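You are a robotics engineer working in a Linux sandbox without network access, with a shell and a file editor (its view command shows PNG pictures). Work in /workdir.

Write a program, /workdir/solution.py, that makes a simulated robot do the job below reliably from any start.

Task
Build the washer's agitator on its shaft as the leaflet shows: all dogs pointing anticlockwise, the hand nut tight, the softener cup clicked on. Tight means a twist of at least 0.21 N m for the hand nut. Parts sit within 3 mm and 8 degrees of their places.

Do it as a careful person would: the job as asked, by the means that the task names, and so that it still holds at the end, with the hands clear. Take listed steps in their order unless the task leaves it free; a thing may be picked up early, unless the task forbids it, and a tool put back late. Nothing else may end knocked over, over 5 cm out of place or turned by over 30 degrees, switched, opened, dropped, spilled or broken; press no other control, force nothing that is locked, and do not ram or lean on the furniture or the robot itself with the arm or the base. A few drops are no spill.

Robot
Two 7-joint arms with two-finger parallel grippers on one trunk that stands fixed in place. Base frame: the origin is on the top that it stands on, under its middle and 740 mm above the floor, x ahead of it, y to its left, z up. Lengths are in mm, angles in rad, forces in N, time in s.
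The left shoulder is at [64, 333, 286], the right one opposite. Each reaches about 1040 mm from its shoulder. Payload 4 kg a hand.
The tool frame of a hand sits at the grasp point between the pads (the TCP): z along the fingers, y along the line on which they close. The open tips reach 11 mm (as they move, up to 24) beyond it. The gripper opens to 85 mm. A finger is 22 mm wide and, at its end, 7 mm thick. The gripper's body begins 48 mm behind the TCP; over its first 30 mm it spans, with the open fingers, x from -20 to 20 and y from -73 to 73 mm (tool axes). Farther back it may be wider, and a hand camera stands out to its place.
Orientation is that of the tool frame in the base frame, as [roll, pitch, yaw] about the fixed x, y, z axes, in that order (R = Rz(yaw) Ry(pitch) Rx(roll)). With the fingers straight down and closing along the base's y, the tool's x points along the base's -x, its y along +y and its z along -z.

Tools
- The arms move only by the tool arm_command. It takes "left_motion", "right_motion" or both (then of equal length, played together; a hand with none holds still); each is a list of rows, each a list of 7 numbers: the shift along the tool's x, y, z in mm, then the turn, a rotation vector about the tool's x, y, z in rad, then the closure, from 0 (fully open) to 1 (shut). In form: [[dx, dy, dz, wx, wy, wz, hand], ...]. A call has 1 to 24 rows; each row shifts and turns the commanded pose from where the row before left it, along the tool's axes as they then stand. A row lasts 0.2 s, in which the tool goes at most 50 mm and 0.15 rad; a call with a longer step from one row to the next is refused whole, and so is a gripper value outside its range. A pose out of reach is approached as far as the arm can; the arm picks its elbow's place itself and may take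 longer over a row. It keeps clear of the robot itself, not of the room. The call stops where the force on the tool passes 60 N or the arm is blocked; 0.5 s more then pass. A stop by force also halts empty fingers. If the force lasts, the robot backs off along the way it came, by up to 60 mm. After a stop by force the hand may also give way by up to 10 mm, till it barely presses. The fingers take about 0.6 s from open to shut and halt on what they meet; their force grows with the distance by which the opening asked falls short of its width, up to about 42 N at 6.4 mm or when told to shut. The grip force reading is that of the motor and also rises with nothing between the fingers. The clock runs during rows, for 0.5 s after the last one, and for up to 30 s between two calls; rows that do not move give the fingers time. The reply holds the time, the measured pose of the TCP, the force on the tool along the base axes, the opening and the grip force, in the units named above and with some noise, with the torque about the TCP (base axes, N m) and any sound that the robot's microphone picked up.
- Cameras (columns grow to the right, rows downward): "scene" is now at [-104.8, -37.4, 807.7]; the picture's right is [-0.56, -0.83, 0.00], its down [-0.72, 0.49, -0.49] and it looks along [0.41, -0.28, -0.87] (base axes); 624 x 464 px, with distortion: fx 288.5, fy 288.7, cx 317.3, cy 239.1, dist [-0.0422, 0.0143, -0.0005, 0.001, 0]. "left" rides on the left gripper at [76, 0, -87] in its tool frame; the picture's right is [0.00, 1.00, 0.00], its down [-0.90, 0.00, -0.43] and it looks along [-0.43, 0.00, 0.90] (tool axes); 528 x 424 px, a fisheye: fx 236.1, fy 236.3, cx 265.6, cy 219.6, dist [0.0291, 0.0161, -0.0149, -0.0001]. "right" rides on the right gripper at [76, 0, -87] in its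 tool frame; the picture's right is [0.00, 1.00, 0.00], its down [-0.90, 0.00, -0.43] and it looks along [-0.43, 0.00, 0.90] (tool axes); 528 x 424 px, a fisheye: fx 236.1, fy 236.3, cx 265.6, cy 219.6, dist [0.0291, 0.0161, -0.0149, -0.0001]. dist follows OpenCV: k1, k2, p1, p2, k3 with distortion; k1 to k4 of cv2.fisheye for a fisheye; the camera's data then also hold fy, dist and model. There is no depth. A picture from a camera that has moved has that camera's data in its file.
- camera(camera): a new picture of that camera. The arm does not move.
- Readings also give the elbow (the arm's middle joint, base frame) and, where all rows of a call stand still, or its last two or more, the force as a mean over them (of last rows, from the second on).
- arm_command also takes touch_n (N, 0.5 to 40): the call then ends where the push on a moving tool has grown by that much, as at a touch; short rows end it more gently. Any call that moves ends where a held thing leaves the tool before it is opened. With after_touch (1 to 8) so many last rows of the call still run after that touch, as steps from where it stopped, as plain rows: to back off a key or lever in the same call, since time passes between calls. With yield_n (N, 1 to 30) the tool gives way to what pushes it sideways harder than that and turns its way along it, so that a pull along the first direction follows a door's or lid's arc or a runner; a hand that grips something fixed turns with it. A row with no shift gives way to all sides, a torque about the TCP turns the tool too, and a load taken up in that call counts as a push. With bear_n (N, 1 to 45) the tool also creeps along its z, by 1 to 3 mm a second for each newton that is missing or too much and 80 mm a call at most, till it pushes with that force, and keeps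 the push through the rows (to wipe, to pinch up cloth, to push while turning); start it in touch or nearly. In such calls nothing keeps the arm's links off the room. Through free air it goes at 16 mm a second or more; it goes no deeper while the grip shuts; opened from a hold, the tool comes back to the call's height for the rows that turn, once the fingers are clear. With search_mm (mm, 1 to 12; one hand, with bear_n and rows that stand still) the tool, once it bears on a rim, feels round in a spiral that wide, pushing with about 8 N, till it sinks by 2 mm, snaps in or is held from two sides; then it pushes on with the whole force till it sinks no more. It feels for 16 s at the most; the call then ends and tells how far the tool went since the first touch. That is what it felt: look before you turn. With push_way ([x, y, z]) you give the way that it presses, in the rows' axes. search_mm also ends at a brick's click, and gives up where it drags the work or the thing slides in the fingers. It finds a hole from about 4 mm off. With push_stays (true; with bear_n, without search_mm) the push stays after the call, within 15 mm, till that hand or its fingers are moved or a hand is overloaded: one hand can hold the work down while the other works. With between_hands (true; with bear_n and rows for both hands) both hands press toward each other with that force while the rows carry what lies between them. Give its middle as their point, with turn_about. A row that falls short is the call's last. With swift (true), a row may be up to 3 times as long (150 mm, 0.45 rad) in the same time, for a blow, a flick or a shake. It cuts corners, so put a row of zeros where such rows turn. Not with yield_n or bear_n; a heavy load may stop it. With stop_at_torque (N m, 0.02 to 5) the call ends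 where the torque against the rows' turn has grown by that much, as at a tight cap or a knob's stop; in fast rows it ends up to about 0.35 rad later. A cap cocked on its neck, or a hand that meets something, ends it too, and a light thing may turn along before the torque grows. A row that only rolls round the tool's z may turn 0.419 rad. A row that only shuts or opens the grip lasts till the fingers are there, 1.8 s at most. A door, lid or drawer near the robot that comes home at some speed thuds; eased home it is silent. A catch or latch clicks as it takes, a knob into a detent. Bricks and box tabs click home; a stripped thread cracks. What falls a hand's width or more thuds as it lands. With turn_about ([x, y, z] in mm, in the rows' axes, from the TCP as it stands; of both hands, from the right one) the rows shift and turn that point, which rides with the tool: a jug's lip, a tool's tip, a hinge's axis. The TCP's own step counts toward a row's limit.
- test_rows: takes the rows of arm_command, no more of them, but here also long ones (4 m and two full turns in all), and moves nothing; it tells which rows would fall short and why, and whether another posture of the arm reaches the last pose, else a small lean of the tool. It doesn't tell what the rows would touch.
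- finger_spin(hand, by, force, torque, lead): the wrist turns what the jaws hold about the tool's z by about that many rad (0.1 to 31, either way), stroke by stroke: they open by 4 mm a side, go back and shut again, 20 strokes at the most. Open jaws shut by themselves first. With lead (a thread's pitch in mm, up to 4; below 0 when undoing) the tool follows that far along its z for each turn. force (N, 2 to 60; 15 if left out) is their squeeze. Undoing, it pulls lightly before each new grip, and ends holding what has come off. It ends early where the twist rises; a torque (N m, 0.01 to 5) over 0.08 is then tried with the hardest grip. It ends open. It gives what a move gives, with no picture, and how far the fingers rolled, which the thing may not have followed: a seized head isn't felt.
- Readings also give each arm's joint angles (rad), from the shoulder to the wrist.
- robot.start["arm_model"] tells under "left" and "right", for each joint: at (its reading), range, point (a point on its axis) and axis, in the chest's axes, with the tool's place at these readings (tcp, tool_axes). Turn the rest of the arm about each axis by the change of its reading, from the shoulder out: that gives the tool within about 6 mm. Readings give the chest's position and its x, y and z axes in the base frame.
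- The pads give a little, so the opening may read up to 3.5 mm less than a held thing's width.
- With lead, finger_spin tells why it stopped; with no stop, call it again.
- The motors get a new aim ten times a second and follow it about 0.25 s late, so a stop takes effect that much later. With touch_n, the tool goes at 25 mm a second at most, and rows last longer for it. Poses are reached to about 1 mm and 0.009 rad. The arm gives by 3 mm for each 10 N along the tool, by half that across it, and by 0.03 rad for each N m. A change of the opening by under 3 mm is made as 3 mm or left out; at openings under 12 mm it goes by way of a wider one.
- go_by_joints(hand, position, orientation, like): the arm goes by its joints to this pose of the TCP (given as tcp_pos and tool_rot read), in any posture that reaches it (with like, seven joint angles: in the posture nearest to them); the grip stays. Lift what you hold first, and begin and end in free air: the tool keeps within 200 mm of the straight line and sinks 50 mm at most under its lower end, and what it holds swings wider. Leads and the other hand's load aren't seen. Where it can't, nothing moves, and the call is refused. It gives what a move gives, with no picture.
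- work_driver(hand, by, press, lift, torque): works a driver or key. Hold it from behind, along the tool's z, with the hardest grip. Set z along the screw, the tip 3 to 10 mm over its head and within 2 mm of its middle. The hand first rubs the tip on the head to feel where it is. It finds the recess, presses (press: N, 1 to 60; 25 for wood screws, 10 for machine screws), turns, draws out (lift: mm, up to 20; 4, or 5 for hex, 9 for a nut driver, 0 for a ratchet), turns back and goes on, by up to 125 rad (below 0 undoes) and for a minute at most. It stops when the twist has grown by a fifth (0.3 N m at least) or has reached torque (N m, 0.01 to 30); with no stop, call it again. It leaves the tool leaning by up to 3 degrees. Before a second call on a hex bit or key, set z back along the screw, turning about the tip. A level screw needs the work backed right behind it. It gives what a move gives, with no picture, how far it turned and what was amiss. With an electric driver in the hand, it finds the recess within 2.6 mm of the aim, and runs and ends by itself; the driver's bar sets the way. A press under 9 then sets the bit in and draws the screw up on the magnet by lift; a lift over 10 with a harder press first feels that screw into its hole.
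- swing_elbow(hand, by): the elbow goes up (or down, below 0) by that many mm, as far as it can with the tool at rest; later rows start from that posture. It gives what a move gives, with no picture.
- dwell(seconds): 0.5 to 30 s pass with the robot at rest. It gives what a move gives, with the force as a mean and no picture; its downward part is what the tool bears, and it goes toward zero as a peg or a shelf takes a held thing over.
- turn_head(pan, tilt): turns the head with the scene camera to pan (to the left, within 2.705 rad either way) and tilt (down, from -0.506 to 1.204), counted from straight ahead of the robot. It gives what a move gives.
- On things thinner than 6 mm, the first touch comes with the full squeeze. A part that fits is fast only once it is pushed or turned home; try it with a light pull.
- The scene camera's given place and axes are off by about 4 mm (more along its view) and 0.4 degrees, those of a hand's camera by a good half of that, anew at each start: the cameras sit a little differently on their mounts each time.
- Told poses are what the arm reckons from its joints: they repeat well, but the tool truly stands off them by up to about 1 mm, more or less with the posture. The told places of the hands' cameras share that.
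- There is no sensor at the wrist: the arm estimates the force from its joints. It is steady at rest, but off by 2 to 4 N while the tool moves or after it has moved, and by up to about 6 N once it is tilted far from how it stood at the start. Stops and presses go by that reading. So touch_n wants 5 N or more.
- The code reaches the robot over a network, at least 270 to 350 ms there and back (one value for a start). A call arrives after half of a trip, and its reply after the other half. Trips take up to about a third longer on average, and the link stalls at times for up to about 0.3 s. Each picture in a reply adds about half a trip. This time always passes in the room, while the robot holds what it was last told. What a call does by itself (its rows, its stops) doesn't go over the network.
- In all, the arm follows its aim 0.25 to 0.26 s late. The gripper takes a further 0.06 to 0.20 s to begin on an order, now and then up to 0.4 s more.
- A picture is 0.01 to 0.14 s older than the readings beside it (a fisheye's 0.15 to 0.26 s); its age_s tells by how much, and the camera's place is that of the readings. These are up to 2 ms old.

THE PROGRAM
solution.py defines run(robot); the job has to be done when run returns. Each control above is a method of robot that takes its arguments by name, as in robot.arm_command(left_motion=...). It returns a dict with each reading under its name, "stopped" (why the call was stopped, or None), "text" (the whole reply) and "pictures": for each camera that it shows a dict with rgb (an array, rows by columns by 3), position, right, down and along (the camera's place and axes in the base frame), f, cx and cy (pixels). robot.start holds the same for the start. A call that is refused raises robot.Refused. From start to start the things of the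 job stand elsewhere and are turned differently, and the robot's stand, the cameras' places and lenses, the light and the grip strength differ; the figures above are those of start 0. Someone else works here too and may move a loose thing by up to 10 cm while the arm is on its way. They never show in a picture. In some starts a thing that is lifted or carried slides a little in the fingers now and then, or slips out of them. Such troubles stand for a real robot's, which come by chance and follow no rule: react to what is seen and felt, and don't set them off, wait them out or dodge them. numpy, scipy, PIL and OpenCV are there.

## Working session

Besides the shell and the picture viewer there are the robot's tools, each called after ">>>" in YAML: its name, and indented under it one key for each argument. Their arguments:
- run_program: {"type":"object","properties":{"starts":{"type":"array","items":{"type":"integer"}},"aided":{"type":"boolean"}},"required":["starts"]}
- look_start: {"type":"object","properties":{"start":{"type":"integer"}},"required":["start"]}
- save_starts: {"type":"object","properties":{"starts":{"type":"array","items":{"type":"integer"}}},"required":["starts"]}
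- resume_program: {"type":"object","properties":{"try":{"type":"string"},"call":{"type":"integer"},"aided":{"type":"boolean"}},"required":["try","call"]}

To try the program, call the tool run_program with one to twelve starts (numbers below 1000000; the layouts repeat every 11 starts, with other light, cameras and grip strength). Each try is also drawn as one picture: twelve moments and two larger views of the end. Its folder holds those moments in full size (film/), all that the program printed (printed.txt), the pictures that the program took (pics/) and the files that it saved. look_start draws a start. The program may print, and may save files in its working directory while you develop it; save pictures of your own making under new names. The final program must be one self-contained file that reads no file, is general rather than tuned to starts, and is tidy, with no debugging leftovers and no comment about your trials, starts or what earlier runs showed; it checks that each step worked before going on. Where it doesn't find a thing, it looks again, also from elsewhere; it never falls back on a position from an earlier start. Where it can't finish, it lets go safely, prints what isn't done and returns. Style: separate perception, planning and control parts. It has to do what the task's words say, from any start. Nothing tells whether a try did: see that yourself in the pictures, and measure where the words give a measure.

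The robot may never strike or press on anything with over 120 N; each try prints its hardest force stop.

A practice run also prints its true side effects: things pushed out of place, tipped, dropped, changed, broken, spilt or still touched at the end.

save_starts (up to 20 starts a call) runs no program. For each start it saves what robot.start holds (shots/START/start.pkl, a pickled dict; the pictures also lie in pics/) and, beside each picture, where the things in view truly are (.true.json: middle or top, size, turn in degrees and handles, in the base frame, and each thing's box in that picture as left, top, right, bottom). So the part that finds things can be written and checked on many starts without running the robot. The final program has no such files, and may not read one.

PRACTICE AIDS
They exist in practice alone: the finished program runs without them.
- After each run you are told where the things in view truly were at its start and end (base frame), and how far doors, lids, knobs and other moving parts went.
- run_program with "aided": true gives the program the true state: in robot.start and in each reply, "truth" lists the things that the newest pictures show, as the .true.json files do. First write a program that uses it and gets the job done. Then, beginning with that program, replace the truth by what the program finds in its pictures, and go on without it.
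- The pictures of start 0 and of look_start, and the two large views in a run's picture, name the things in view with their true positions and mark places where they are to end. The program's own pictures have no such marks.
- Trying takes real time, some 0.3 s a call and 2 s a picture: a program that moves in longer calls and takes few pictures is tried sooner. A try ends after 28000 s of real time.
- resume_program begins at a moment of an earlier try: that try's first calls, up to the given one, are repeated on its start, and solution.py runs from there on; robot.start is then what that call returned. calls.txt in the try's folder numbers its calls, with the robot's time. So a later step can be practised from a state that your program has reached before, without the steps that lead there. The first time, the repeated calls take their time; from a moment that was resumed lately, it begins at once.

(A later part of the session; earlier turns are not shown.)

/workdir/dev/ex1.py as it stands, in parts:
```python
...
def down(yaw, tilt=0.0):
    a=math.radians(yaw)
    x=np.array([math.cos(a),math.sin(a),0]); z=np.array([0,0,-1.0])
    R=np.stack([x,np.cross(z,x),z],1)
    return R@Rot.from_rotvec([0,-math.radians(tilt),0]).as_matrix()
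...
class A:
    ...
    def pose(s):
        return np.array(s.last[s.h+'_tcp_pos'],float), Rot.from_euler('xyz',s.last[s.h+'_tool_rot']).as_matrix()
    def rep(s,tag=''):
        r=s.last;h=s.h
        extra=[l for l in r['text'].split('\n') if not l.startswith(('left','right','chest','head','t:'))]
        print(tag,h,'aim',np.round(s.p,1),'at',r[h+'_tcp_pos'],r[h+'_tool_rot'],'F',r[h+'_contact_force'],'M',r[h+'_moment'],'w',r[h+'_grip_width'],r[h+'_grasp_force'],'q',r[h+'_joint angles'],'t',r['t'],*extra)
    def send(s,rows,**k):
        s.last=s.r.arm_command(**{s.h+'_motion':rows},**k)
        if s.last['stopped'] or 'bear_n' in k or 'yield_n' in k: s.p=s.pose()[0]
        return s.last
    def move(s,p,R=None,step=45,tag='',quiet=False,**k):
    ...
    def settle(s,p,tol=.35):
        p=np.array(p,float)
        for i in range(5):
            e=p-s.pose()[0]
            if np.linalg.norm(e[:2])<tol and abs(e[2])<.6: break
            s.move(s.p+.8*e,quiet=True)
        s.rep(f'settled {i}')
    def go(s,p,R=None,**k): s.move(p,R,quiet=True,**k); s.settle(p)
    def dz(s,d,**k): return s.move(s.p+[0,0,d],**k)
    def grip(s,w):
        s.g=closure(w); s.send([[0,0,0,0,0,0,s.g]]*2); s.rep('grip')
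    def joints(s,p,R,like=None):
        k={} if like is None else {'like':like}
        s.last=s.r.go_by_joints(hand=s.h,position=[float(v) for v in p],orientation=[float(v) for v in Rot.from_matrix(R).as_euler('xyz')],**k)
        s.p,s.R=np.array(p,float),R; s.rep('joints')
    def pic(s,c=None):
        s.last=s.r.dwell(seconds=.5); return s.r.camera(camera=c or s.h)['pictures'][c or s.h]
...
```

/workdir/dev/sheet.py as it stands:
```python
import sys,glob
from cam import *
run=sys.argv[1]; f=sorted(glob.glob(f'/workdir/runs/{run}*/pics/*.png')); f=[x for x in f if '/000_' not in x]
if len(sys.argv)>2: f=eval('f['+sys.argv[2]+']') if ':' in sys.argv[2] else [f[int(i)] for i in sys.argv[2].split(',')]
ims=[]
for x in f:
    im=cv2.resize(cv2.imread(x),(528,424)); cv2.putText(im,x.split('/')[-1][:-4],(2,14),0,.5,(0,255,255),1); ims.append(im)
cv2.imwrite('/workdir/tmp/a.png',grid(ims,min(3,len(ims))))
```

View /workdir/tmp/a.png

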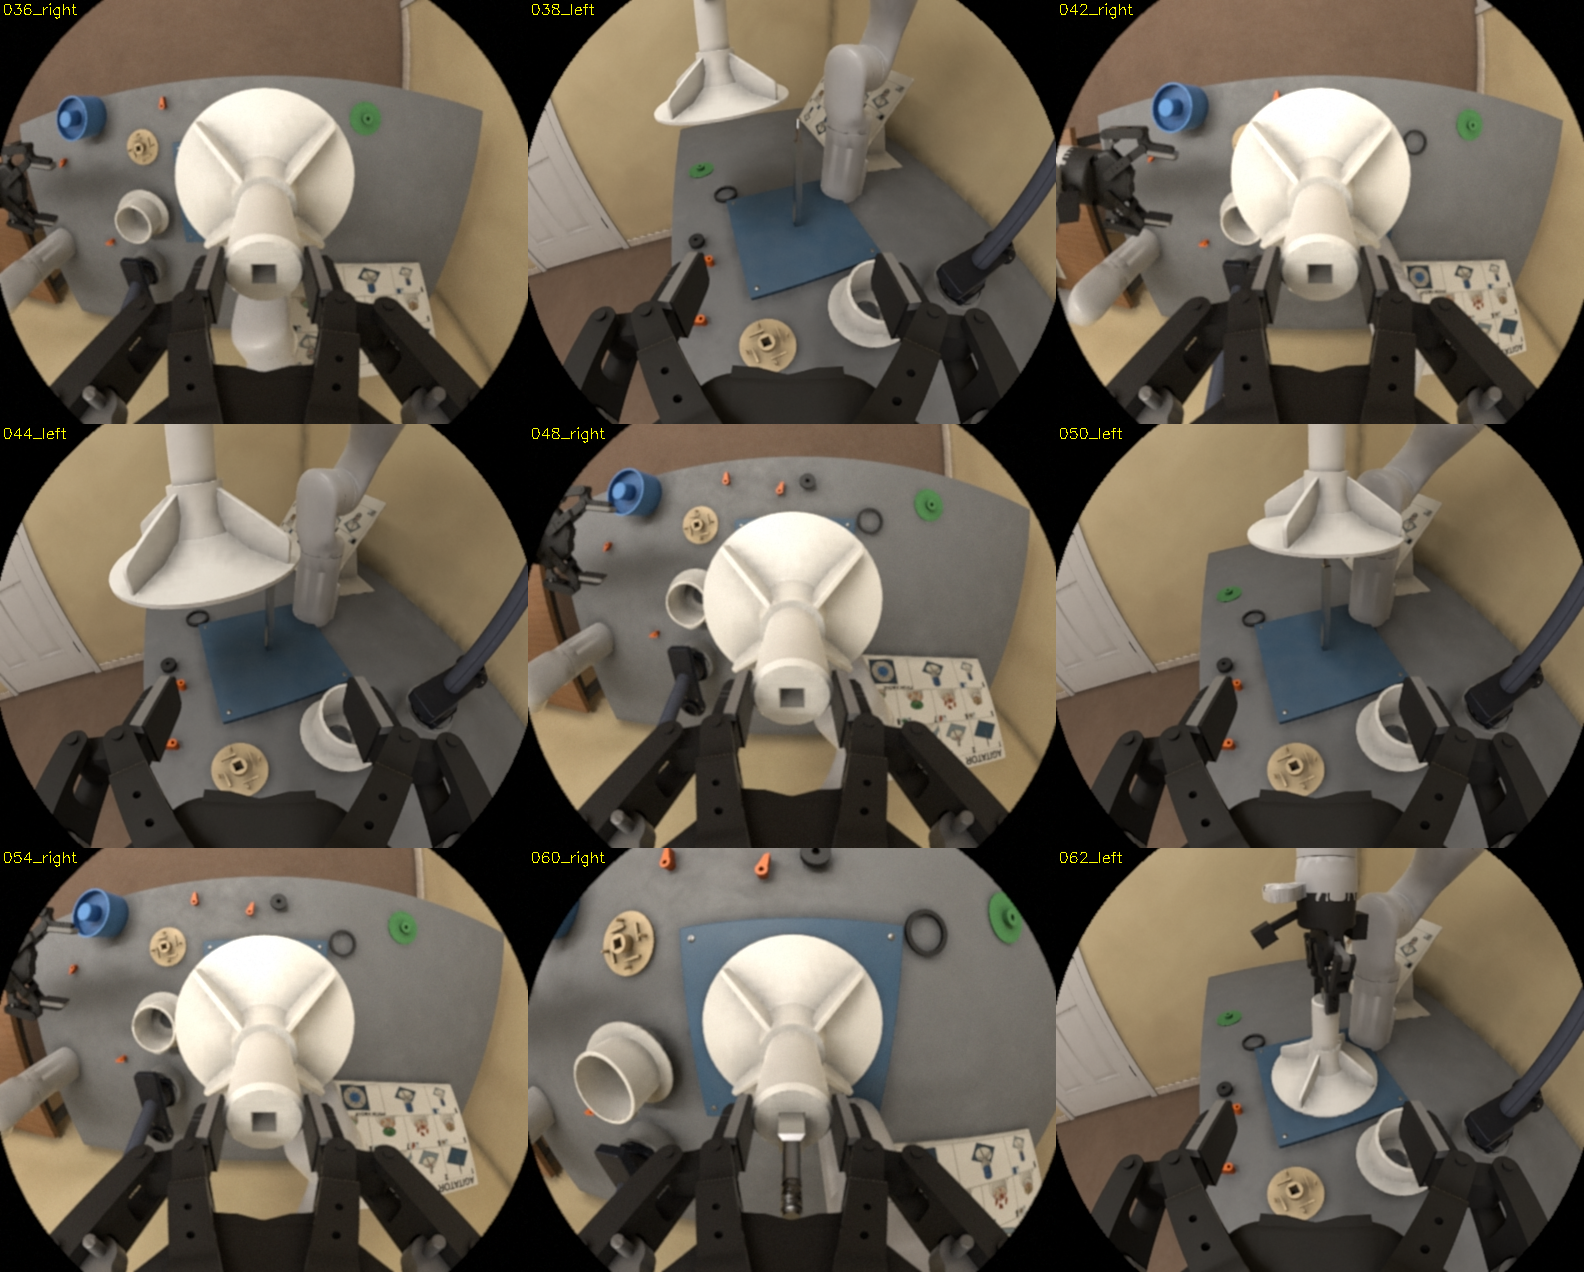

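View /workdir/runs/011_start0/film.png

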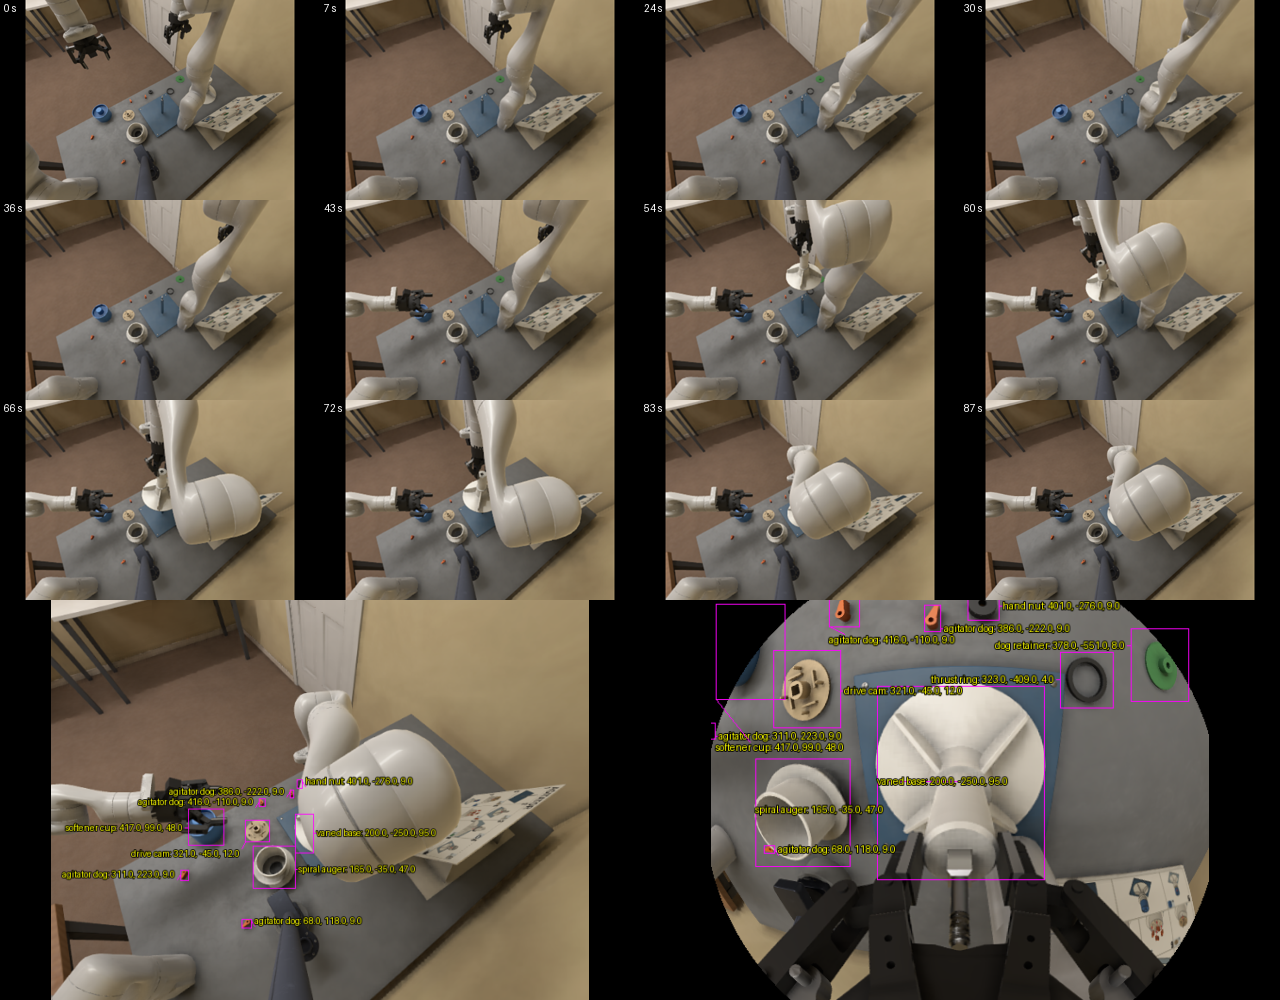

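```bash
cd /workdir/dev; tail -5 ../runs/011*/calls.txt; ls ../runs/011*/ ../runs/011*/film
cat > ../solution.py <<'EOF'
import sys; sys.path.insert(0,'/workdir/dev')
from ex1 import *
def run(robot):
    L=A(robot,'left'); R=A(robot,'right')
    R.grip(65); R.dz(100,step=20); R.pic()
    L.move([420,-30,230],down(-135,-70)); L.pic()
    G=np.array([324.5,-410.3,0])
    R.joints([330,-400,300],down(-15),[-0.25,0.1,0,1.7,0,1.4,0])
    R.grip(75); R.move(G+Z*80); R.go(G+Z*21); R.pic(); R.grip(0); R.pic()
    R.dz(270); R.pic()
    R.joints([268,-212,290],down(30),[0.52,-0.2,0,1.9,0,1.4,0])
    R.go(S+Z*270); R.pic(); R.go(S+Z*210); R.pic(); L.pic()
    R.dz(-24,step=4,touch_n=8); R.pic(); L.pic()
    R.grip(68); R.pic(); L.pic()
    R.dz(100,step=20); R.pic()
    U=np.array([165.4,-35.5,0]); off=44.7*np.array([-math.sin(.0),math.cos(.0),0])
    L.move([520,-100,250],down(-155,-70))
    R.joints([200,-40,300],down(30),[1.1,0.1,0,1.7,0,1.4,0]); R.pic()
    hd=30; off=44.7*np.array([math.sin(math.radians(hd)),-math.cos(math.radians(hd)),0])
    R.grip(22); R.move(U+off+Z*140,down(hd)); R.pic(); R.go(U+off+Z*(94-18+24.5)); R.pic(); R.grip(0); R.pic()
    R.dz(30,step=10); R.pic(); R.dz(220); R.pic()
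    R.joints(np.array([268,-212,350])+off,down(30),[0.52,-0.2,0,1.9,0,1.4,0]); R.pic()
    R.go(S+off+Z*350); R.pic(); R.go(S+off+Z*290); R.pic(); L.pic()
    R.dz(-104,step=5,touch_n=8); R.pic(); L.pic()
EOF
```

```text
44 83.4 s arm_command
45 84.8 s dwell
46 85.2 s camera
47 86.6 s dwell
48 87.0 s camera
../runs/011_start0/:
calls.txt
film
film.png
pics
printed.txt
solution.py

../runs/011_start0/film:
00_0s.png
01_7s.png
02_24s.png
03_30s.png
04_36s.png
05_43s.png
06_54s.png
07_60s.png
08_66s.png
09_72s.png
10_83s.png
11_87s.png
```

>>> resume_program:
  try: "011_start0"
  call: 45

```text
start 0: the program ran to its end; ended at 202 s after 90 calls; force stops 7, the hardest at 76 N; side effects: agitator auger is still touched; picture: runs/012_start0/film.png
truly, at the start (base frame, mm): vaned base middle [171.0, -612.0, 83.0], turned 70.0 degrees; thrust ring middle [323.0, -409.0, 4.0], turned 33.0 degrees; spiral auger middle [165.0, -35.0, 47.0], turned 94.0 degrees; drive cam middle [321.0, -45.0, 12.0], turned 97.0 degrees; agitator dog middle [68.0, 118.0, 9.0], turned 15.0 degrees; agitator dog middle [386.0, -222.0, 9.0], turned -106.0 degrees; agitator dog middle [311.0, 223.0, 9.0], turned 51.0 degrees; agitator dog middle [416.0, -110.0, 9.0], turned -92.0 degrees; dog retainer middle [378.0, -551.0, 8.0], turned -159.0 degrees; hand nut middle [401.0, -276.0, 9.0], turned -53.0 degrees; softener cup middle [417.0, 99.0, 48.0], turned 148.0 degrees
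truly, at the end (base frame, mm): vaned base middle [201.0, -250.0, 95.0], turned 90.0 degrees; thrust ring middle [323.0, -410.0, 4.0], turned 33.0 degrees; spiral auger middle [201.0, -250.0, 141.0], turned 94.0 degrees; drive cam middle [321.0, -45.0, 12.0], turned 97.0 degrees; agitator dog middle [68.0, 118.0, 9.0], turned 15.0 degrees; agitator dog middle [386.0, -222.0, 9.0], turned -106.0 degrees; agitator dog middle [311.0, 223.0, 9.0], turned 51.0 degrees; agitator dog middle [416.0, -110.0, 9.0], turned -92.0 degrees; dog retainer middle [378.0, -551.0, 8.0], turned -159.0 degrees; hand nut middle [401.0, -276.0, 9.0], turned -53.0 degrees; softener cup middle [417.0, 99.0, 48.0], turned 148.0 degrees; leaflet middle [-100.0, -586.0, 133.0], turned 87.0 degrees
76 N
grip right aim [200. -40. 300.] at [199.7, -40.2, 299.8] [-3.14, 0.003, 0.524] F [1.6, -0.9, 0.6] M [0.04, 0.37, 0.07] w 21.6 0.0 q [1.463, 0.049, 0.37, 1.838, -0.023, 1.262, -0.562] t 159.4 stops so far: 7, the hardest at 76 N
 right aim [187.8 -74.2 140. ] at [188.2, -74.4, 140.4] [-3.14, 0.003, 0.524] F [0.8, -1.6, 1.4] M [-0.08, 0.13, -0.02] w 21.6 0.0 q [1.374, 0.22, 0.326, 2.262, -0.115, 0.677, -0.442] t 161.1 stops so far: 7, the hardest at 76 N
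settled 0 right aim [187.8 -74.2 100.5] at [187.9, -74.2, 100.5] [3.142, 0.004, 0.525] F [-0.6, -1.7, 0.8] M [0.34, 0.01, 0.0] w 21.6 0.1 q [1.33, 0.326, 0.284, 2.318, -0.187, 0.52, -0.372] t 164.0 stops so far: 7, the hardest at 76 N
grip right aim [187.8 -74.2 100.5] at [187.7, -74.5, 100.4] [-3.14, 0.002, 0.525] F [-1.2, -1.9, 1.5] M [0.24, -0.01, 0.03] w 4.7 40.4 q [1.33, 0.325, 0.284, 2.32, -0.187, 0.518, -0.372] t 167.3 stops so far: 7, the hardest at 76 N
 right aim [187.8 -74.2 130.5] at [188.6, -74.4, 130.6] [3.142, 0.002, 0.525] F [1.3, -0.6, -1.4] M [-0.14, 0.09, -0.19] w 4.7 39.5 q [1.401, 0.246, 0.361, 2.278, -0.147, 0.641, -0.408] t 170.5 stops so far: 7, the hardest at 76 N
 right aim [187.8 -74.2 350.5] at [188.0, -74.9, 350.3] [3.142, 0.002, 0.523] F [-0.6, -0.6, -2.1] M [-0.08, -0.27, 0.0] w 4.7 39.7 q [1.433, -0.072, 0.307, 1.785, 0.021, 1.426, -0.606] t 174.2 stops so far: 7, the hardest at 76 N
joints right aim [ 290.4 -250.7  350. ] at [290.5, -251.1, 350.1] [3.14, 0.003, 0.524] F [0.9, 0.4, -1.3] M [-0.31, 0.19, 0.02] w 4.7 39.6 q [0.463, -0.164, 0.112, 1.868, 0.021, 1.44, 0.168] t 179.9 stops so far: 7, the hardest at 76 N
settled 2 right aim [ 224.2 -288.6  350. ] at [223.9, -288.8, 350.1] [3.142, 0.0, 0.524] F [0.1, -2.2, -3.0] M [0.13, 0.01, -0.04] w 4.7 39.6 q [0.44, -0.358, 0.119, 1.991, 0.042, 1.506, 0.192] t 185.1 stops so far: 7, the hardest at 76 N
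settled 1 right aim [ 224.4 -288.3  289.8] at [224.2, -288.9, 289.7] [3.142, 0.002, 0.524] F [0.0, 0.1, -3.1] M [-0.29, 0.22, 0.02] w 4.7 39.1 q [0.433, -0.328, 0.127, 2.171, 0.042, 1.297, 0.201] t 189.3 stops so far: 7, the hardest at 76 N
 right aim [ 224.  -288.5  194.8] at [224.0, -288.5, 194.8] [-3.138, 0.0, 0.526] F [1.7, -1.0, -2.9] M [0.1, 0.24, -0.01] w 4.7 40.3 q [0.421, -0.19, 0.154, 2.428, 0.031, 0.902, 0.236] t 198.1 stops so far: 7, the hardest at 76 N stopped in row 21 (right hand): the force on the tool changed by as much as was asked; the commanded pose now lies on the row's line, as far along as the tool got
```

```bash
cd /workdir/dev; python sheet.py 012 -24:; ls ../runs/012*/pics/*.png | wc -l
```

```text
25
```

```bash
cd /workdir/dev; head -22 ../runs/012*/printed.txt | cut -c1-420; python sheet.py 012 1,2,3,4,5,6,17,18,20
```

```text
grip right aim [ 201.3 -250.6  187.9] at [201.6, -250.7, 187.6] [3.138, 0.003, -0.003] F [3.1, -0.4, 0.6] M [0.09, 0.33, 0.07] w 65.3 0.1 q [-1.103, -0.564, -0.96, 2.431, -0.504, 1.115, 0.459] t 86.2
 right aim [ 201.3 -250.6  287.9] at [200.6, -251.2, 287.3] [3.138, 0.002, -0.003] F [-0.6, -0.8, 1.0] M [0.11, -0.02, 0.06] w 65.3 0.1 q [-0.967, -0.627, -0.679, 2.169, -0.374, 1.491, 0.415] t 88.1
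 left aim [420. -30. 230.] at [419.9, -29.3, 230.0] [-3.14, -1.218, -2.356] F [-0.7, -0.1, -1.5] M [-0.08, 0.35, -0.01] w 85.3 0.1 q [-0.138, 1.134, -0.883, 1.285, -0.379, 1.382, 1.983] t 91.7
joints right aim [ 330. -400.  300.] at [330.2, -400.5, 299.9] [-3.14, -0.003, -0.26] F [1.0, -1.4, -1.2] M [-0.07, 0.21, -0.1] w 65.3 0.1 q [-0.447, -0.045, -0.176, 1.929, -0.01, 1.255, 0.014] t 96.1
grip right aim [ 330. -400.  300.] at [329.9, -400.3, 299.9] [-3.138, 0.003, -0.26] F [1.6, -1.0, -0.5] M [-0.13, 0.18, 0.08] w 75.1 0.0 q [-0.449, -0.042, -0.176, 1.923, -0.012, 1.262, 0.016] t 97.9
 right aim [ 324.5 -410.3   80. ] at [324.4, -410.0, 79.5] [-3.138, 0.002, -0.26] F [3.1, -1.7, 0.8] M [0.02, 0.38, 0.13] w 75.1 0.2 q [-0.396, 0.377, -0.119, 2.361, 0.103, 0.41, -0.068] t 99.8
settled 4 right aim [ 323.2 -414.5   12. ] at [324.6, -409.8, 22.3] [-3.103, 0.005, -0.257] F [-0.4, 10.4, 29.0] M [1.23, -0.1, -0.09] w 79.6 15.7 q [-0.431, 0.572, -0.119, 2.402, 0.145, 0.182, -0.07] t 106.9
grip right aim [ 327.6 -400.8   30.6] at [327.6, -400.8, 30.6] [-3.066, 0.008, -0.245] F [0.6, -0.5, -1.2] M [0.05, 0.23, -0.12] w 55.1 0.0 q [-0.494, 0.553, -0.195, 2.389, 0.126, 0.225, -0.042] t 110.3 stops so far: 1, the hardest at 76 N stopped in row 1 (right hand): the force on the tool passed its limit at 76 N (the readings are from after the stop); the commanded pose is now the measured one
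 right aim [ 327.6 -400.8  300.6] at [325.2, -416.3, 299.4] [-3.086, 0.003, -0.242] F [0.9, -0.1, -2.1] M [-0.1, 0.17, -0.05] w 0.0 33.7 q [-0.651, -0.033, -0.26, 1.92, -0.066, 1.267, 0.168] t 114.4 stops so far: 1, the hardest at 76 N
joints right aim [ 268. -212.  290.] at [268.0, -211.4, 290.0] [-3.14, 0.002, 0.527] F [-0.2, -1.4, -1.2] M [0.05, -0.09, -0.18] w 0.0 33.4 q [0.401, -0.134, -0.093, 2.039, -0.016, 1.239, 0.038] t 120.1 stops so far: 1, the hardest at 76 N
settled 0 right aim [ 201.8 -250.2  270. ] at [201.5, -250.1, 270.0] [3.141, -0.005, 0.524] F [0.7, -0.3, -1.8] M [0.14, 0.09, -0.02] w 0.0 33.9 q [0.389, -0.328, -0.075, 2.236, -0.026, 1.229, 0.072] t 121.3 stops so far: 1, the hardest at 76 N
settled 4 right aim [ 201.3 -249.8  254.7] at [201.3, -249.8, 254.7] [3.135, -0.014, 0.525] F [-0.3, -2.0, 3.3] M [-0.06, 0.13, 0.01] w 0.0 33.2 q [0.38, -0.318, -0.094, 2.283, -0.024, 1.162, 0.065] t 130.6 stops so far: 7, the hardest at 76 N stopped in row 1 (right hand): the force on the tool passed its limit at 62 N (the readings are from after the stop); the commanded pose is now the measured one
 right aim [ 201.4 -249.8  254.7] at [201.4, -249.8, 254.7] [3.135, -0.015, 0.525] F [0.9, -0.3, -0.1] M [0.07, 0.26, -0.02] w 0.0 33.2 q [0.38, -0.319, -0.093, 2.283, -0.026, 1.161, 0.066] t 135.7 stops so far: 7, the hardest at 76 N stopped in row 2 (right hand): the force on the tool changed by as much as was asked; the commanded pose now lies on the row's line, as far along as the tool got
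grip right aim [ 201.4 -249.8  254.7] at [201.4, -249.9, 254.8] [3.135, -0.015, 0.525] F [1.4, 1.4, -0.5] M [-0.24, 0.23, -0.03] w 68.1 0.0 q [0.38, -0.321, -0.094, 2.283, -0.024, 1.161, 0.066] t 141.3 stops so far: 7, the hardest at 76 N
 right aim [ 201.4 -249.8  354.7] at [200.0, -250.7, 355.2] [3.135, -0.019, 0.525] F [0.2, -0.3, 0.5] M [0.07, 0.09, -0.11] w 68.1 0.0 q [0.377, -0.387, -0.077, 1.99, -0.023, 1.518, 0.077] t 146.9 stops so far: 7, the hardest at 76 N
 left aim [ 520. -100.  250.] at [489.4, -77.9, 244.1] [-3.131, -1.215, -2.604] F [-1.6, -1.6, -2.6] M [0.08, 0.42, -0.05] w 85.3 0.0 q [0.265, 1.436, -1.063, 0.279, -0.117, 2.047, 1.773] t 151.4 stops so far: 7, the hardest at 76 N
joints right aim [200. -40. 300.] at [199.5, -40.0, 299.6] [-3.14, 0.005, 0.524] F [1.5, -1.1, 0.4] M [0.07, 0.35, 0.07] w 68.1 0.1 q [1.463, 0.049, 0.37, 1.838, -0.023, 1.262, -0.562] t 155.6 stops so far: 7, the hardest at 76 N
grip right aim [200. -40. 300.] at [199.7, -40.2, 299.8] [-3.14, 0.003, 0.524] F [1.6, -0.9, 0.6] M [0.04, 0.37, 0.07] w 21.6 0.0 q [1.463, 0.049, 0.37, 1.838, -0.023, 1.262, -0.562] t 159.4 stops so far: 7, the hardest at 76 N
 right aim [187.8 -74.2 140. ] at [188.2, -74.4, 140.4] [-3.14, 0.003, 0.524] F [0.8, -1.6, 1.4] M [-0.08, 0.13, -0.02] w 21.6 0.0 q [1.374, 0.22, 0.326, 2.262, -0.115, 0.677, -0.442] t 161.1 stops so far: 7, the hardest at 76 N
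settled 0 right aim [187.8 -74.2 100.5] at [187.9, -74.2, 100.5] [3.142, 0.004, 0.525] F [-0.6, -1.7, 0.8] M [0.34, 0.01, 0.0] w 21.6 0.1 q [1.33, 0.326, 0.284, 2.318, -0.187, 0.52, -0.372] t 164.0 stops so far: 7, the hardest at 76 N
grip right aim [187.8 -74.2 100.5] at [187.7, -74.5, 100.4] [-3.14, 0.002, 0.525] F [-1.2, -1.9, 1.5] M [0.24, -0.01, 0.03] w 4.7 40.4 q [1.33, 0.325, 0.284, 2.32, -0.187, 0.518, -0.372] t 167.3 stops so far: 7, the hardest at 76 N
 right aim [187.8 -74.2 130.5] at [188.6, -74.4, 130.6] [3.142, 0.002, 0.525] F [1.3, -0.6, -1.4] M [-0.14, 0.09, -0.19] w 4.7 39.5 q [1.401, 0.246, 0.361, 2.278, -0.147, 0.641, -0.408] t 170.5 stops so far: 7, the hardest at 76 N
```

View /workdir/tmp/a.png

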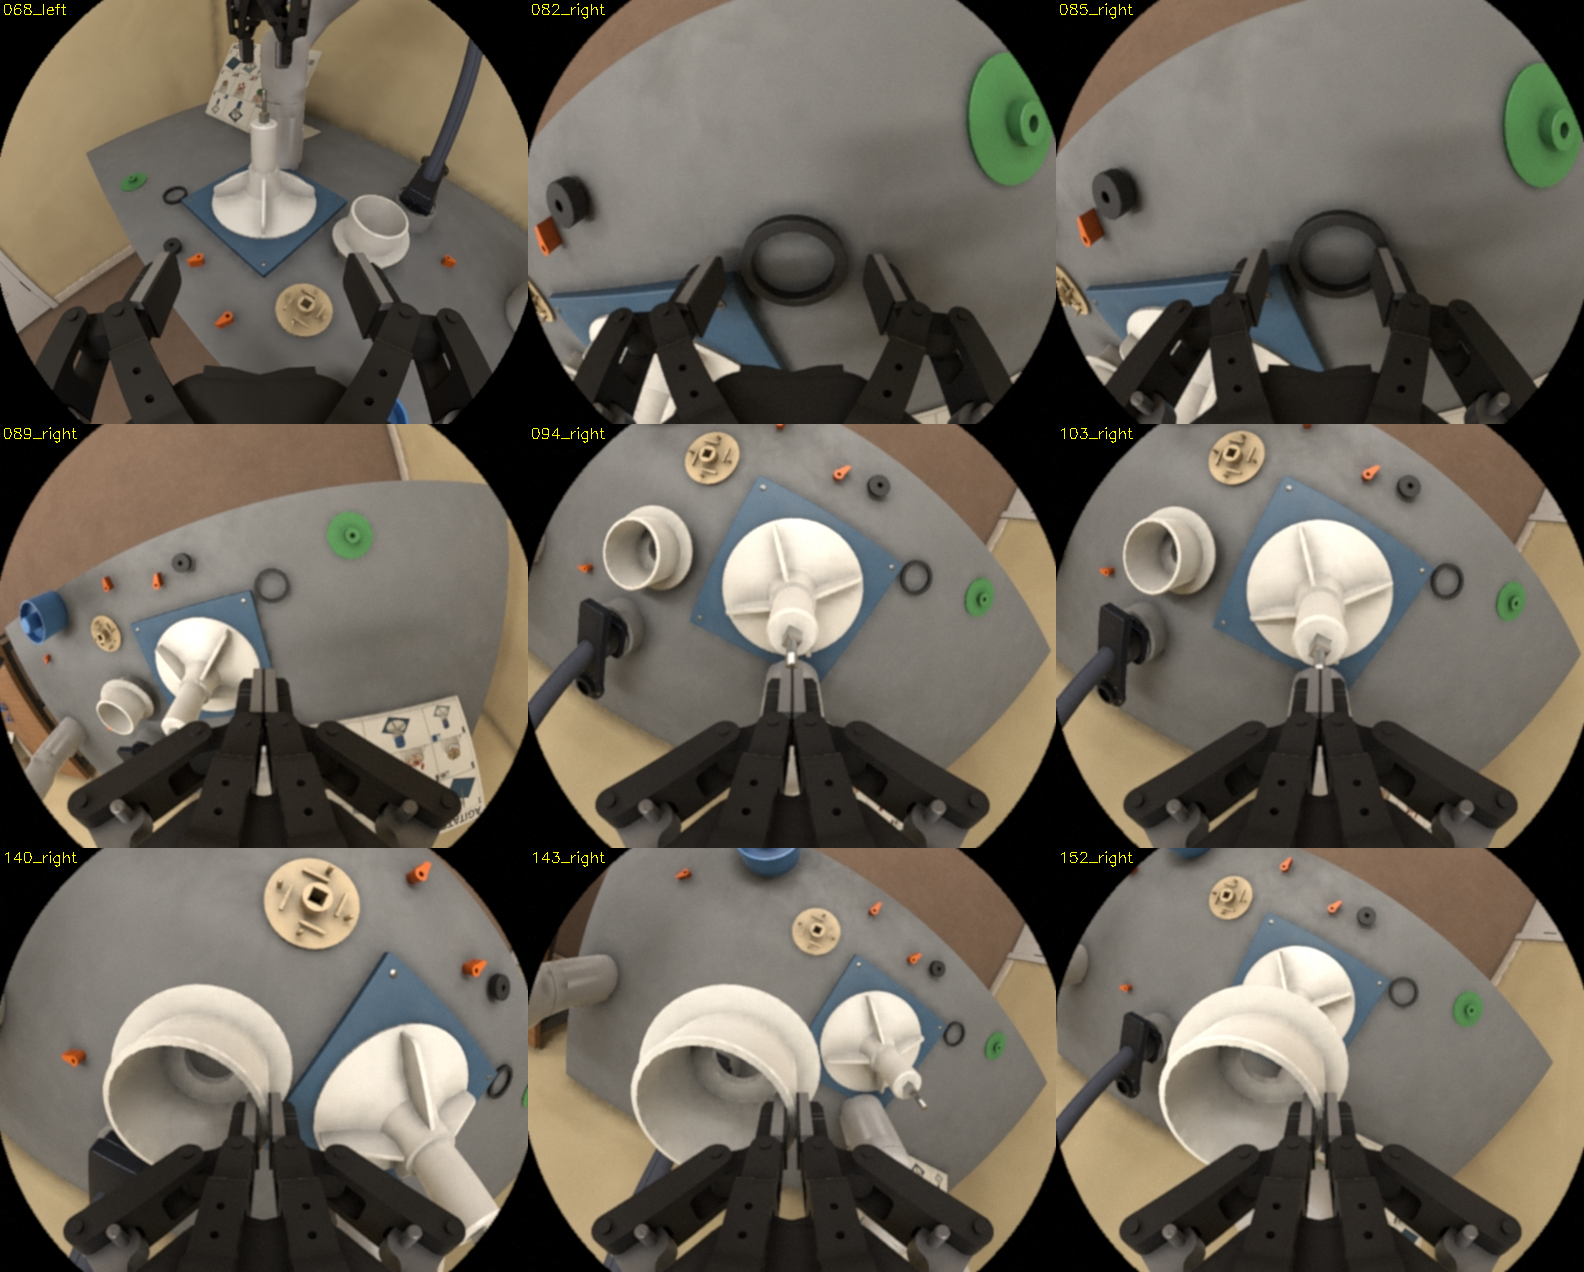

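```bash
cd /workdir/dev; python - <<'EOF'
s=open('ex1.py').read()
s=s.replace("""            if np.linalg.norm(e[:2])<tol and abs(e[2])<.6: break
""","""            if np.linalg.norm(e[:2])<tol and abs(e[2])<.6: break
            if s.last['stopped'] or np.linalg.norm(s.last[s.h+'_contact_force'])>10 or np.linalg.norm(e)>6: s.rep('CONTACT'); raise SystemExit
""").replace("""        if s.last['stopped'] or 'bear_n'""","""        if s.last['stopped'] and 'limit' in s.last['stopped']: s.R=s.pose()[1]
        if s.last['stopped'] or 'bear_n'""").replace("'q',r[h+'_joint angles'],","").replace("'M',r[h+'_moment'],","")
open('ex1.py','w').write(s)
s=open('../solution.py').read()
s=s.replace("R.joints([330,-400,300],down(-15),","R.joints([330,-400,300],down(-70),").replace("L.move([520,-100,250],down(-155,-70))","L.move([470,-60,250],down(-145,-70))")
s+="""    R.grip(14); R.dz(100,step=15); R.pic(); L.pic()
"""
open('../solution.py','w').write(s)
EOF
```

```text
(no output)
```

>>> resume_program:
  try: "011_start0"
  call: 45

```text
start 0: the program ran to its end; ended at 211 s after 96 calls; force stops 0; side effects: none; picture: runs/013_start0/film.png
truly, at the start (base frame, mm): vaned base middle [171.0, -612.0, 83.0], turned 70.0 degrees; thrust ring middle [323.0, -409.0, 4.0], turned 33.0 degrees; spiral auger middle [165.0, -35.0, 47.0], turned 94.0 degrees; drive cam middle [321.0, -45.0, 12.0], turned 97.0 degrees; agitator dog middle [68.0, 118.0, 9.0], turned 15.0 degrees; agitator dog middle [386.0, -222.0, 9.0], turned -106.0 degrees; agitator dog middle [311.0, 223.0, 9.0], turned 51.0 degrees; agitator dog middle [416.0, -110.0, 9.0], turned -92.0 degrees; dog retainer middle [378.0, -551.0, 8.0], turned -159.0 degrees; hand nut middle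 [401.0, -276.0, 9.0], turned -53.0 degrees; softener cup middle [417.0, 99.0, 48.0], turned 148.0 degrees
truly, at the end (base frame, mm): vaned base middle [200.0, -250.0, 95.0], turned 90.0 degrees; spiral auger middle [201.0, -251.0, 144.0], turned 93.0 degrees; drive cam middle [321.0, -45.0, 12.0], turned 97.0 degrees; agitator dog middle [68.0, 118.0, 9.0], turned 15.0 degrees; agitator dog middle [386.0, -222.0, 9.0], turned -106.0 degrees; agitator dog middle [311.0, 223.0, 9.0], turned 51.0 degrees; agitator dog middle [416.0, -110.0, 9.0], turned -92.0 degrees; dog retainer middle [378.0, -551.0, 8.0], turned -159.0 degrees; hand nut middle [401.0, -276.0, 9.0], turned -53.0 degrees; softener cup middle [417.0, 99.0, 48.0], turned 148.0 degrees
] F [1.1, -1.1, 0.4] w 56.4 41.5 t 121.2
settled 4 right aim [ 201.8 -250.4  269.9] at [201.4, -250.6, 269.9] [3.14, 0.002, 0.52] F [0.5, -0.7, 1.5] w 56.4 41.6 t 127.8
settled 0 right aim [ 201.8 -250.2  210. ] at [202.0, -250.0, 210.4] [3.14, 0.002, 0.52] F [1.3, 0.0, -1.2] w 56.4 42.0 t 130.9
 right aim [ 201.8 -250.2  186. ] at [202.1, -250.1, 185.6] [3.14, 0.002, 0.522] F [1.2, 0.2, 0.4] w 56.4 41.6 t 136.8
grip right aim [ 201.8 -250.2  186. ] at [202.1, -250.1, 185.8] [3.14, 0.002, 0.52] F [0.7, 0.1, 0.6] w 67.1 0.1 t 142.2
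 right aim [ 201.8 -250.2  286. ] at [201.3, -250.4, 285.7] [3.14, 0.0, 0.52] F [0.3, 0.5, -1.5] w 67.1 0.0 t 147.8
 left aim [470. -60. 250.] at [470.2, -59.3, 250.6] [3.142, -1.218, -2.533] F [-0.6, -0.9, -1.7] w 85.3 0.1 t 151.1
joints right aim [200. -40. 300.] at [200.2, -39.5, 299.8] [-3.142, 0.0, 0.524] F [1.4, -0.7, 1.1] w 67.1 0.1 t 155.2
grip right aim [200. -40. 300.] at [200.3, -39.9, 299.8] [-3.14, 0.0, 0.522] F [1.1, -0.5, 1.1] w 22.1 0.1 t 159.0
 right aim [187.8 -74.2 140. ] at [187.5, -74.8, 139.5] [-3.141, 0.003, 0.524] F [1.2, -2.3, 0.1] w 22.1 0.0 t 160.6
settled 0 right aim [187.8 -74.2 100.5] at [187.9, -74.1, 100.3] [3.141, 0.002, 0.524] F [1.1, -1.4, -0.6] w 22.1 0.1 t 163.5
grip right aim [187.8 -74.2 100.5] at [187.8, -74.0, 100.6] [3.141, 0.0, 0.524] F [0.8, -1.2, -0.4] w 4.7 40.1 t 167.0
 right aim [187.8 -74.2 130.5] at [187.9, -75.0, 130.7] [3.14, 0.0, 0.523] F [0.4, -1.0, -3.2] w 4.7 39.6 t 170.3
 right aim [187.8 -74.2 350.5] at [187.7, -75.0, 350.6] [3.14, 0.0, 0.522] F [0.9, -0.1, -1.8] w 4.7 39.5 t 174.0
joints right aim [ 290.4 -250.7  350. ] at [290.9, -250.3, 350.0] [3.14, 0.002, 0.522] F [0.0, 0.1, -1.7] w 4.7 39.4 t 179.5
settled 0 right aim [ 224.2 -288.9  350. ] at [224.0, -289.2, 350.0] [3.14, -0.002, 0.522] F [1.2, 0.4, -2.1] w 4.7 39.8 t 182.7
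settled 4 right aim [ 224.3 -289.2  290.3] at [224.3, -288.7, 290.3] [3.14, 0.002, 0.522] F [2.2, -0.7, -2.0] w 4.7 40.2 t 191.1
 right aim [ 224.  -289.6  198. ] at [224.0, -289.6, 198.0] [3.14, 0.002, 0.523] F [0.2, -0.7, 0.1] w 4.7 39.5 t 199.8 stopped in row 20 (right hand): the force on the tool changed by as much as was asked; the commanded pose now lies on the row's line, as far along as the tool got
grip right aim [ 224.  -289.6  198. ] at [224.0, -289.5, 198.2] [-3.141, 0.002, 0.523] F [-0.1, -1.1, 1.8] w 14.0 0.1 t 205.0
 right aim [ 224.  -289.6  298. ] at [224.1, -288.5, 298.6] [3.14, 0.0, 0.522] F [1.1, -0.5, 1.1] w 14.0 0.1 t 207.2
```

```bash
cd /workdir/dev; head -12 ../runs/013*/printed.txt | cut -c1-220; python sheet.py 013 3,5,6,8,9,10,11,23,25; tail -2 ../runs/013*/calls.txt
```

```text
grip right aim [ 201.3 -250.6  187.9] at [201.5, -250.7, 187.6] [3.138, 0.003, -0.003] F [3.2, -0.2, 0.7] w 65.3 0.1 t 86.2
 right aim [ 201.3 -250.6  287.9] at [200.6, -251.2, 287.3] [3.138, 0.002, -0.003] F [-0.6, -0.8, 1.0] w 65.3 0.1 t 88.1
 left aim [420. -30. 230.] at [419.6, -29.9, 230.1] [-3.14, -1.22, -2.36] F [-0.8, 0.5, -1.1] w 85.3 0.1 t 91.7
joints right aim [ 330. -400.  300.] at [330.3, -400.1, 300.2] [-3.14, 0.005, -1.224] F [0.5, -0.4, 0.7] w 65.3 0.1 t 98.5
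grip right aim [ 330. -400.  300.] at [330.4, -399.9, 300.1] [3.136, -0.002, -1.222] F [0.7, -1.3, 0.4] w 75.1 0.0 t 100.3
 right aim [ 324.5 -410.3   80. ] at [324.9, -409.9, 80.2] [3.138, 0.002, -1.22] F [2.3, -2.2, 1.1] w 75.1 0.0 t 102.3
settled 3 right aim [ 324.8 -410.4   20.7] at [324.3, -410.5, 21.3] [-3.142, -0.002, -1.22] F [0.9, 0.0, 0.7] w 75.1 0.0 t 106.7
grip right aim [ 324.8 -410.4   20.7] at [325.2, -411.3, 21.0] [-3.142, 0.0, -1.22] F [0.8, 0.3, 0.5] w 56.4 41.7 t 110.7
 right aim [ 324.8 -410.4  290.7] at [324.9, -410.4, 290.0] [-3.142, -0.002, -1.222] F [2.2, -0.6, -0.8] w 56.4 41.3 t 114.6
joints right aim [ 268. -212.  290.] at [268.0, -211.7, 289.8] [3.14, 0.002, 0.522] F [1.1, -1.1, 0.4] w 56.4 41.5 t 121.2
settled 4 right aim [ 201.8 -250.4  269.9] at [201.4, -250.6, 269.9] [3.14, 0.002, 0.52] F [0.5, -0.7, 1.5] w 56.4 41.6 t 127.8
settled 0 right aim [ 201.8 -250.2  210. ] at [202.0, -250.0, 210.4] [3.14, 0.002, 0.52] F [1.3, 0.0, -1.2] w 56.4 42.0 t 130.9
140 210.5 s dwell
141 210.8 s camera
```

View /workdir/tmp/a.png

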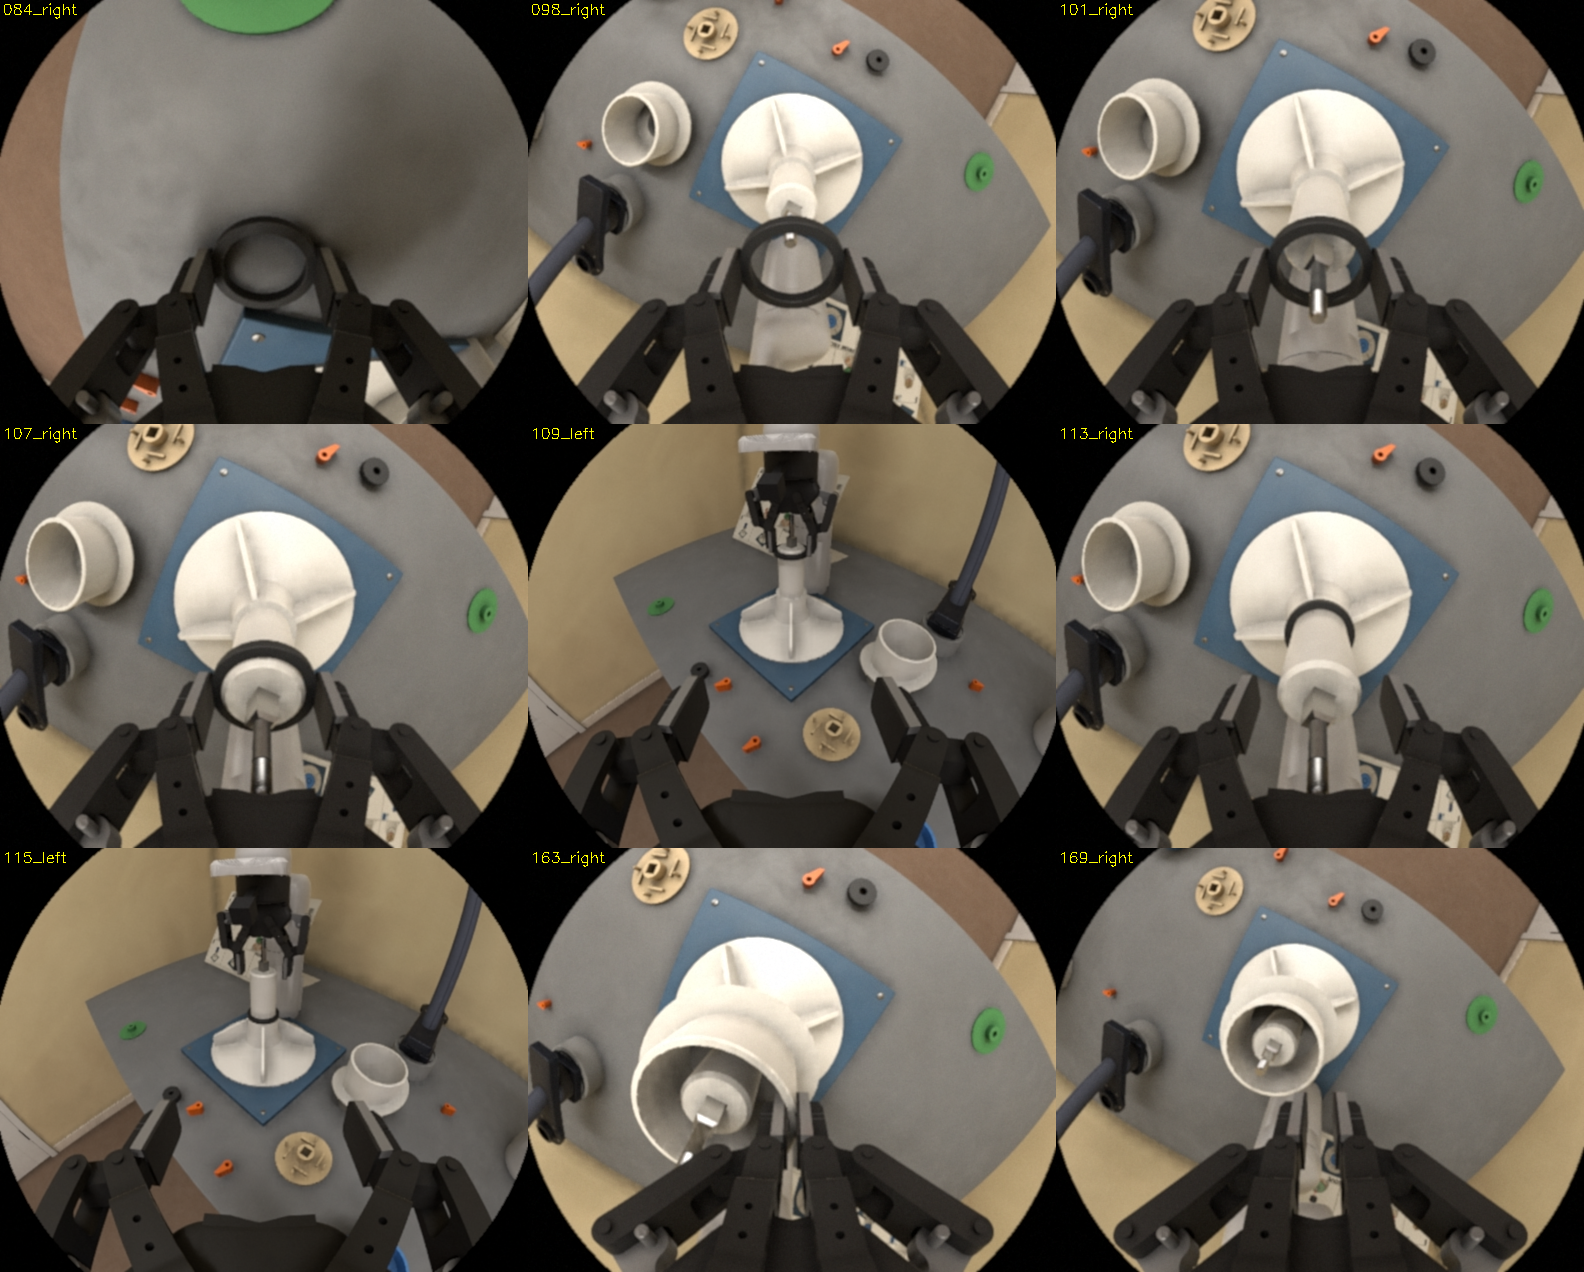

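```bash
cd /workdir/dev; cat > ../solution.py <<'EOF'
import sys; sys.path.insert(0,'/workdir/dev')
from ex1 import *
def run(robot):
    L=A(robot,'left'); R=A(robot,'right')
    L.move([470,60,330],down(-130,-70))
    C=np.array([322.0,-45.5,0])
    R.joints([300,-80,300],down(6.7),[.8,0.1,0,1.7,0,1.4,0])
    R.grip(34); R.move(C+Z*80); R.go(C+Z*38); R.pic(); R.grip(0); R.pic()
    R.dz(250); R.pic()
    R.joints([268,-212,290],down(0),[0.52,-0.2,0,1.9,0,1.4,0])
    L.move([390,-130,200],down(-148,-70))
    R.go(S+Z*280); R.pic()
    R.dz(-75,step=4,touch_n=8); R.pic(); L.pic()
    R.grip(34); R.dz(80,step=15); R.pic(); L.pic()
    R.go(S+Z*250-[76,0,0]); R.pic()
    L.move([470,60,330],down(-130,-70))
    for D,hd,ph in (((381.5,-220.25),-16,270),((408.7,-110.2),-2,0)):
        D=np.array([*D,0]); R.move([R.p[0],R.p[1],290]); R.move(D+Z*290,down(hd)); R.grip(24); R.move(D+Z*70); R.go(D+Z*35); R.pic(); R.grip(0); R.pic()
        R.dz(250); R.pic()
        P=S+31.2*np.array([math.cos(math.radians(ph)),math.sin(math.radians(ph)),0])
        R.move(P+Z*285,down((ph+90)%360)); R.go(P+Z*245); R.pic()
        R.dz(-35,step=2,touch_n=6); R.pic()
        R.grip(18); R.pic(); R.dz(50,step=10); R.pic()
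EOF
```

```text
(no output)
```

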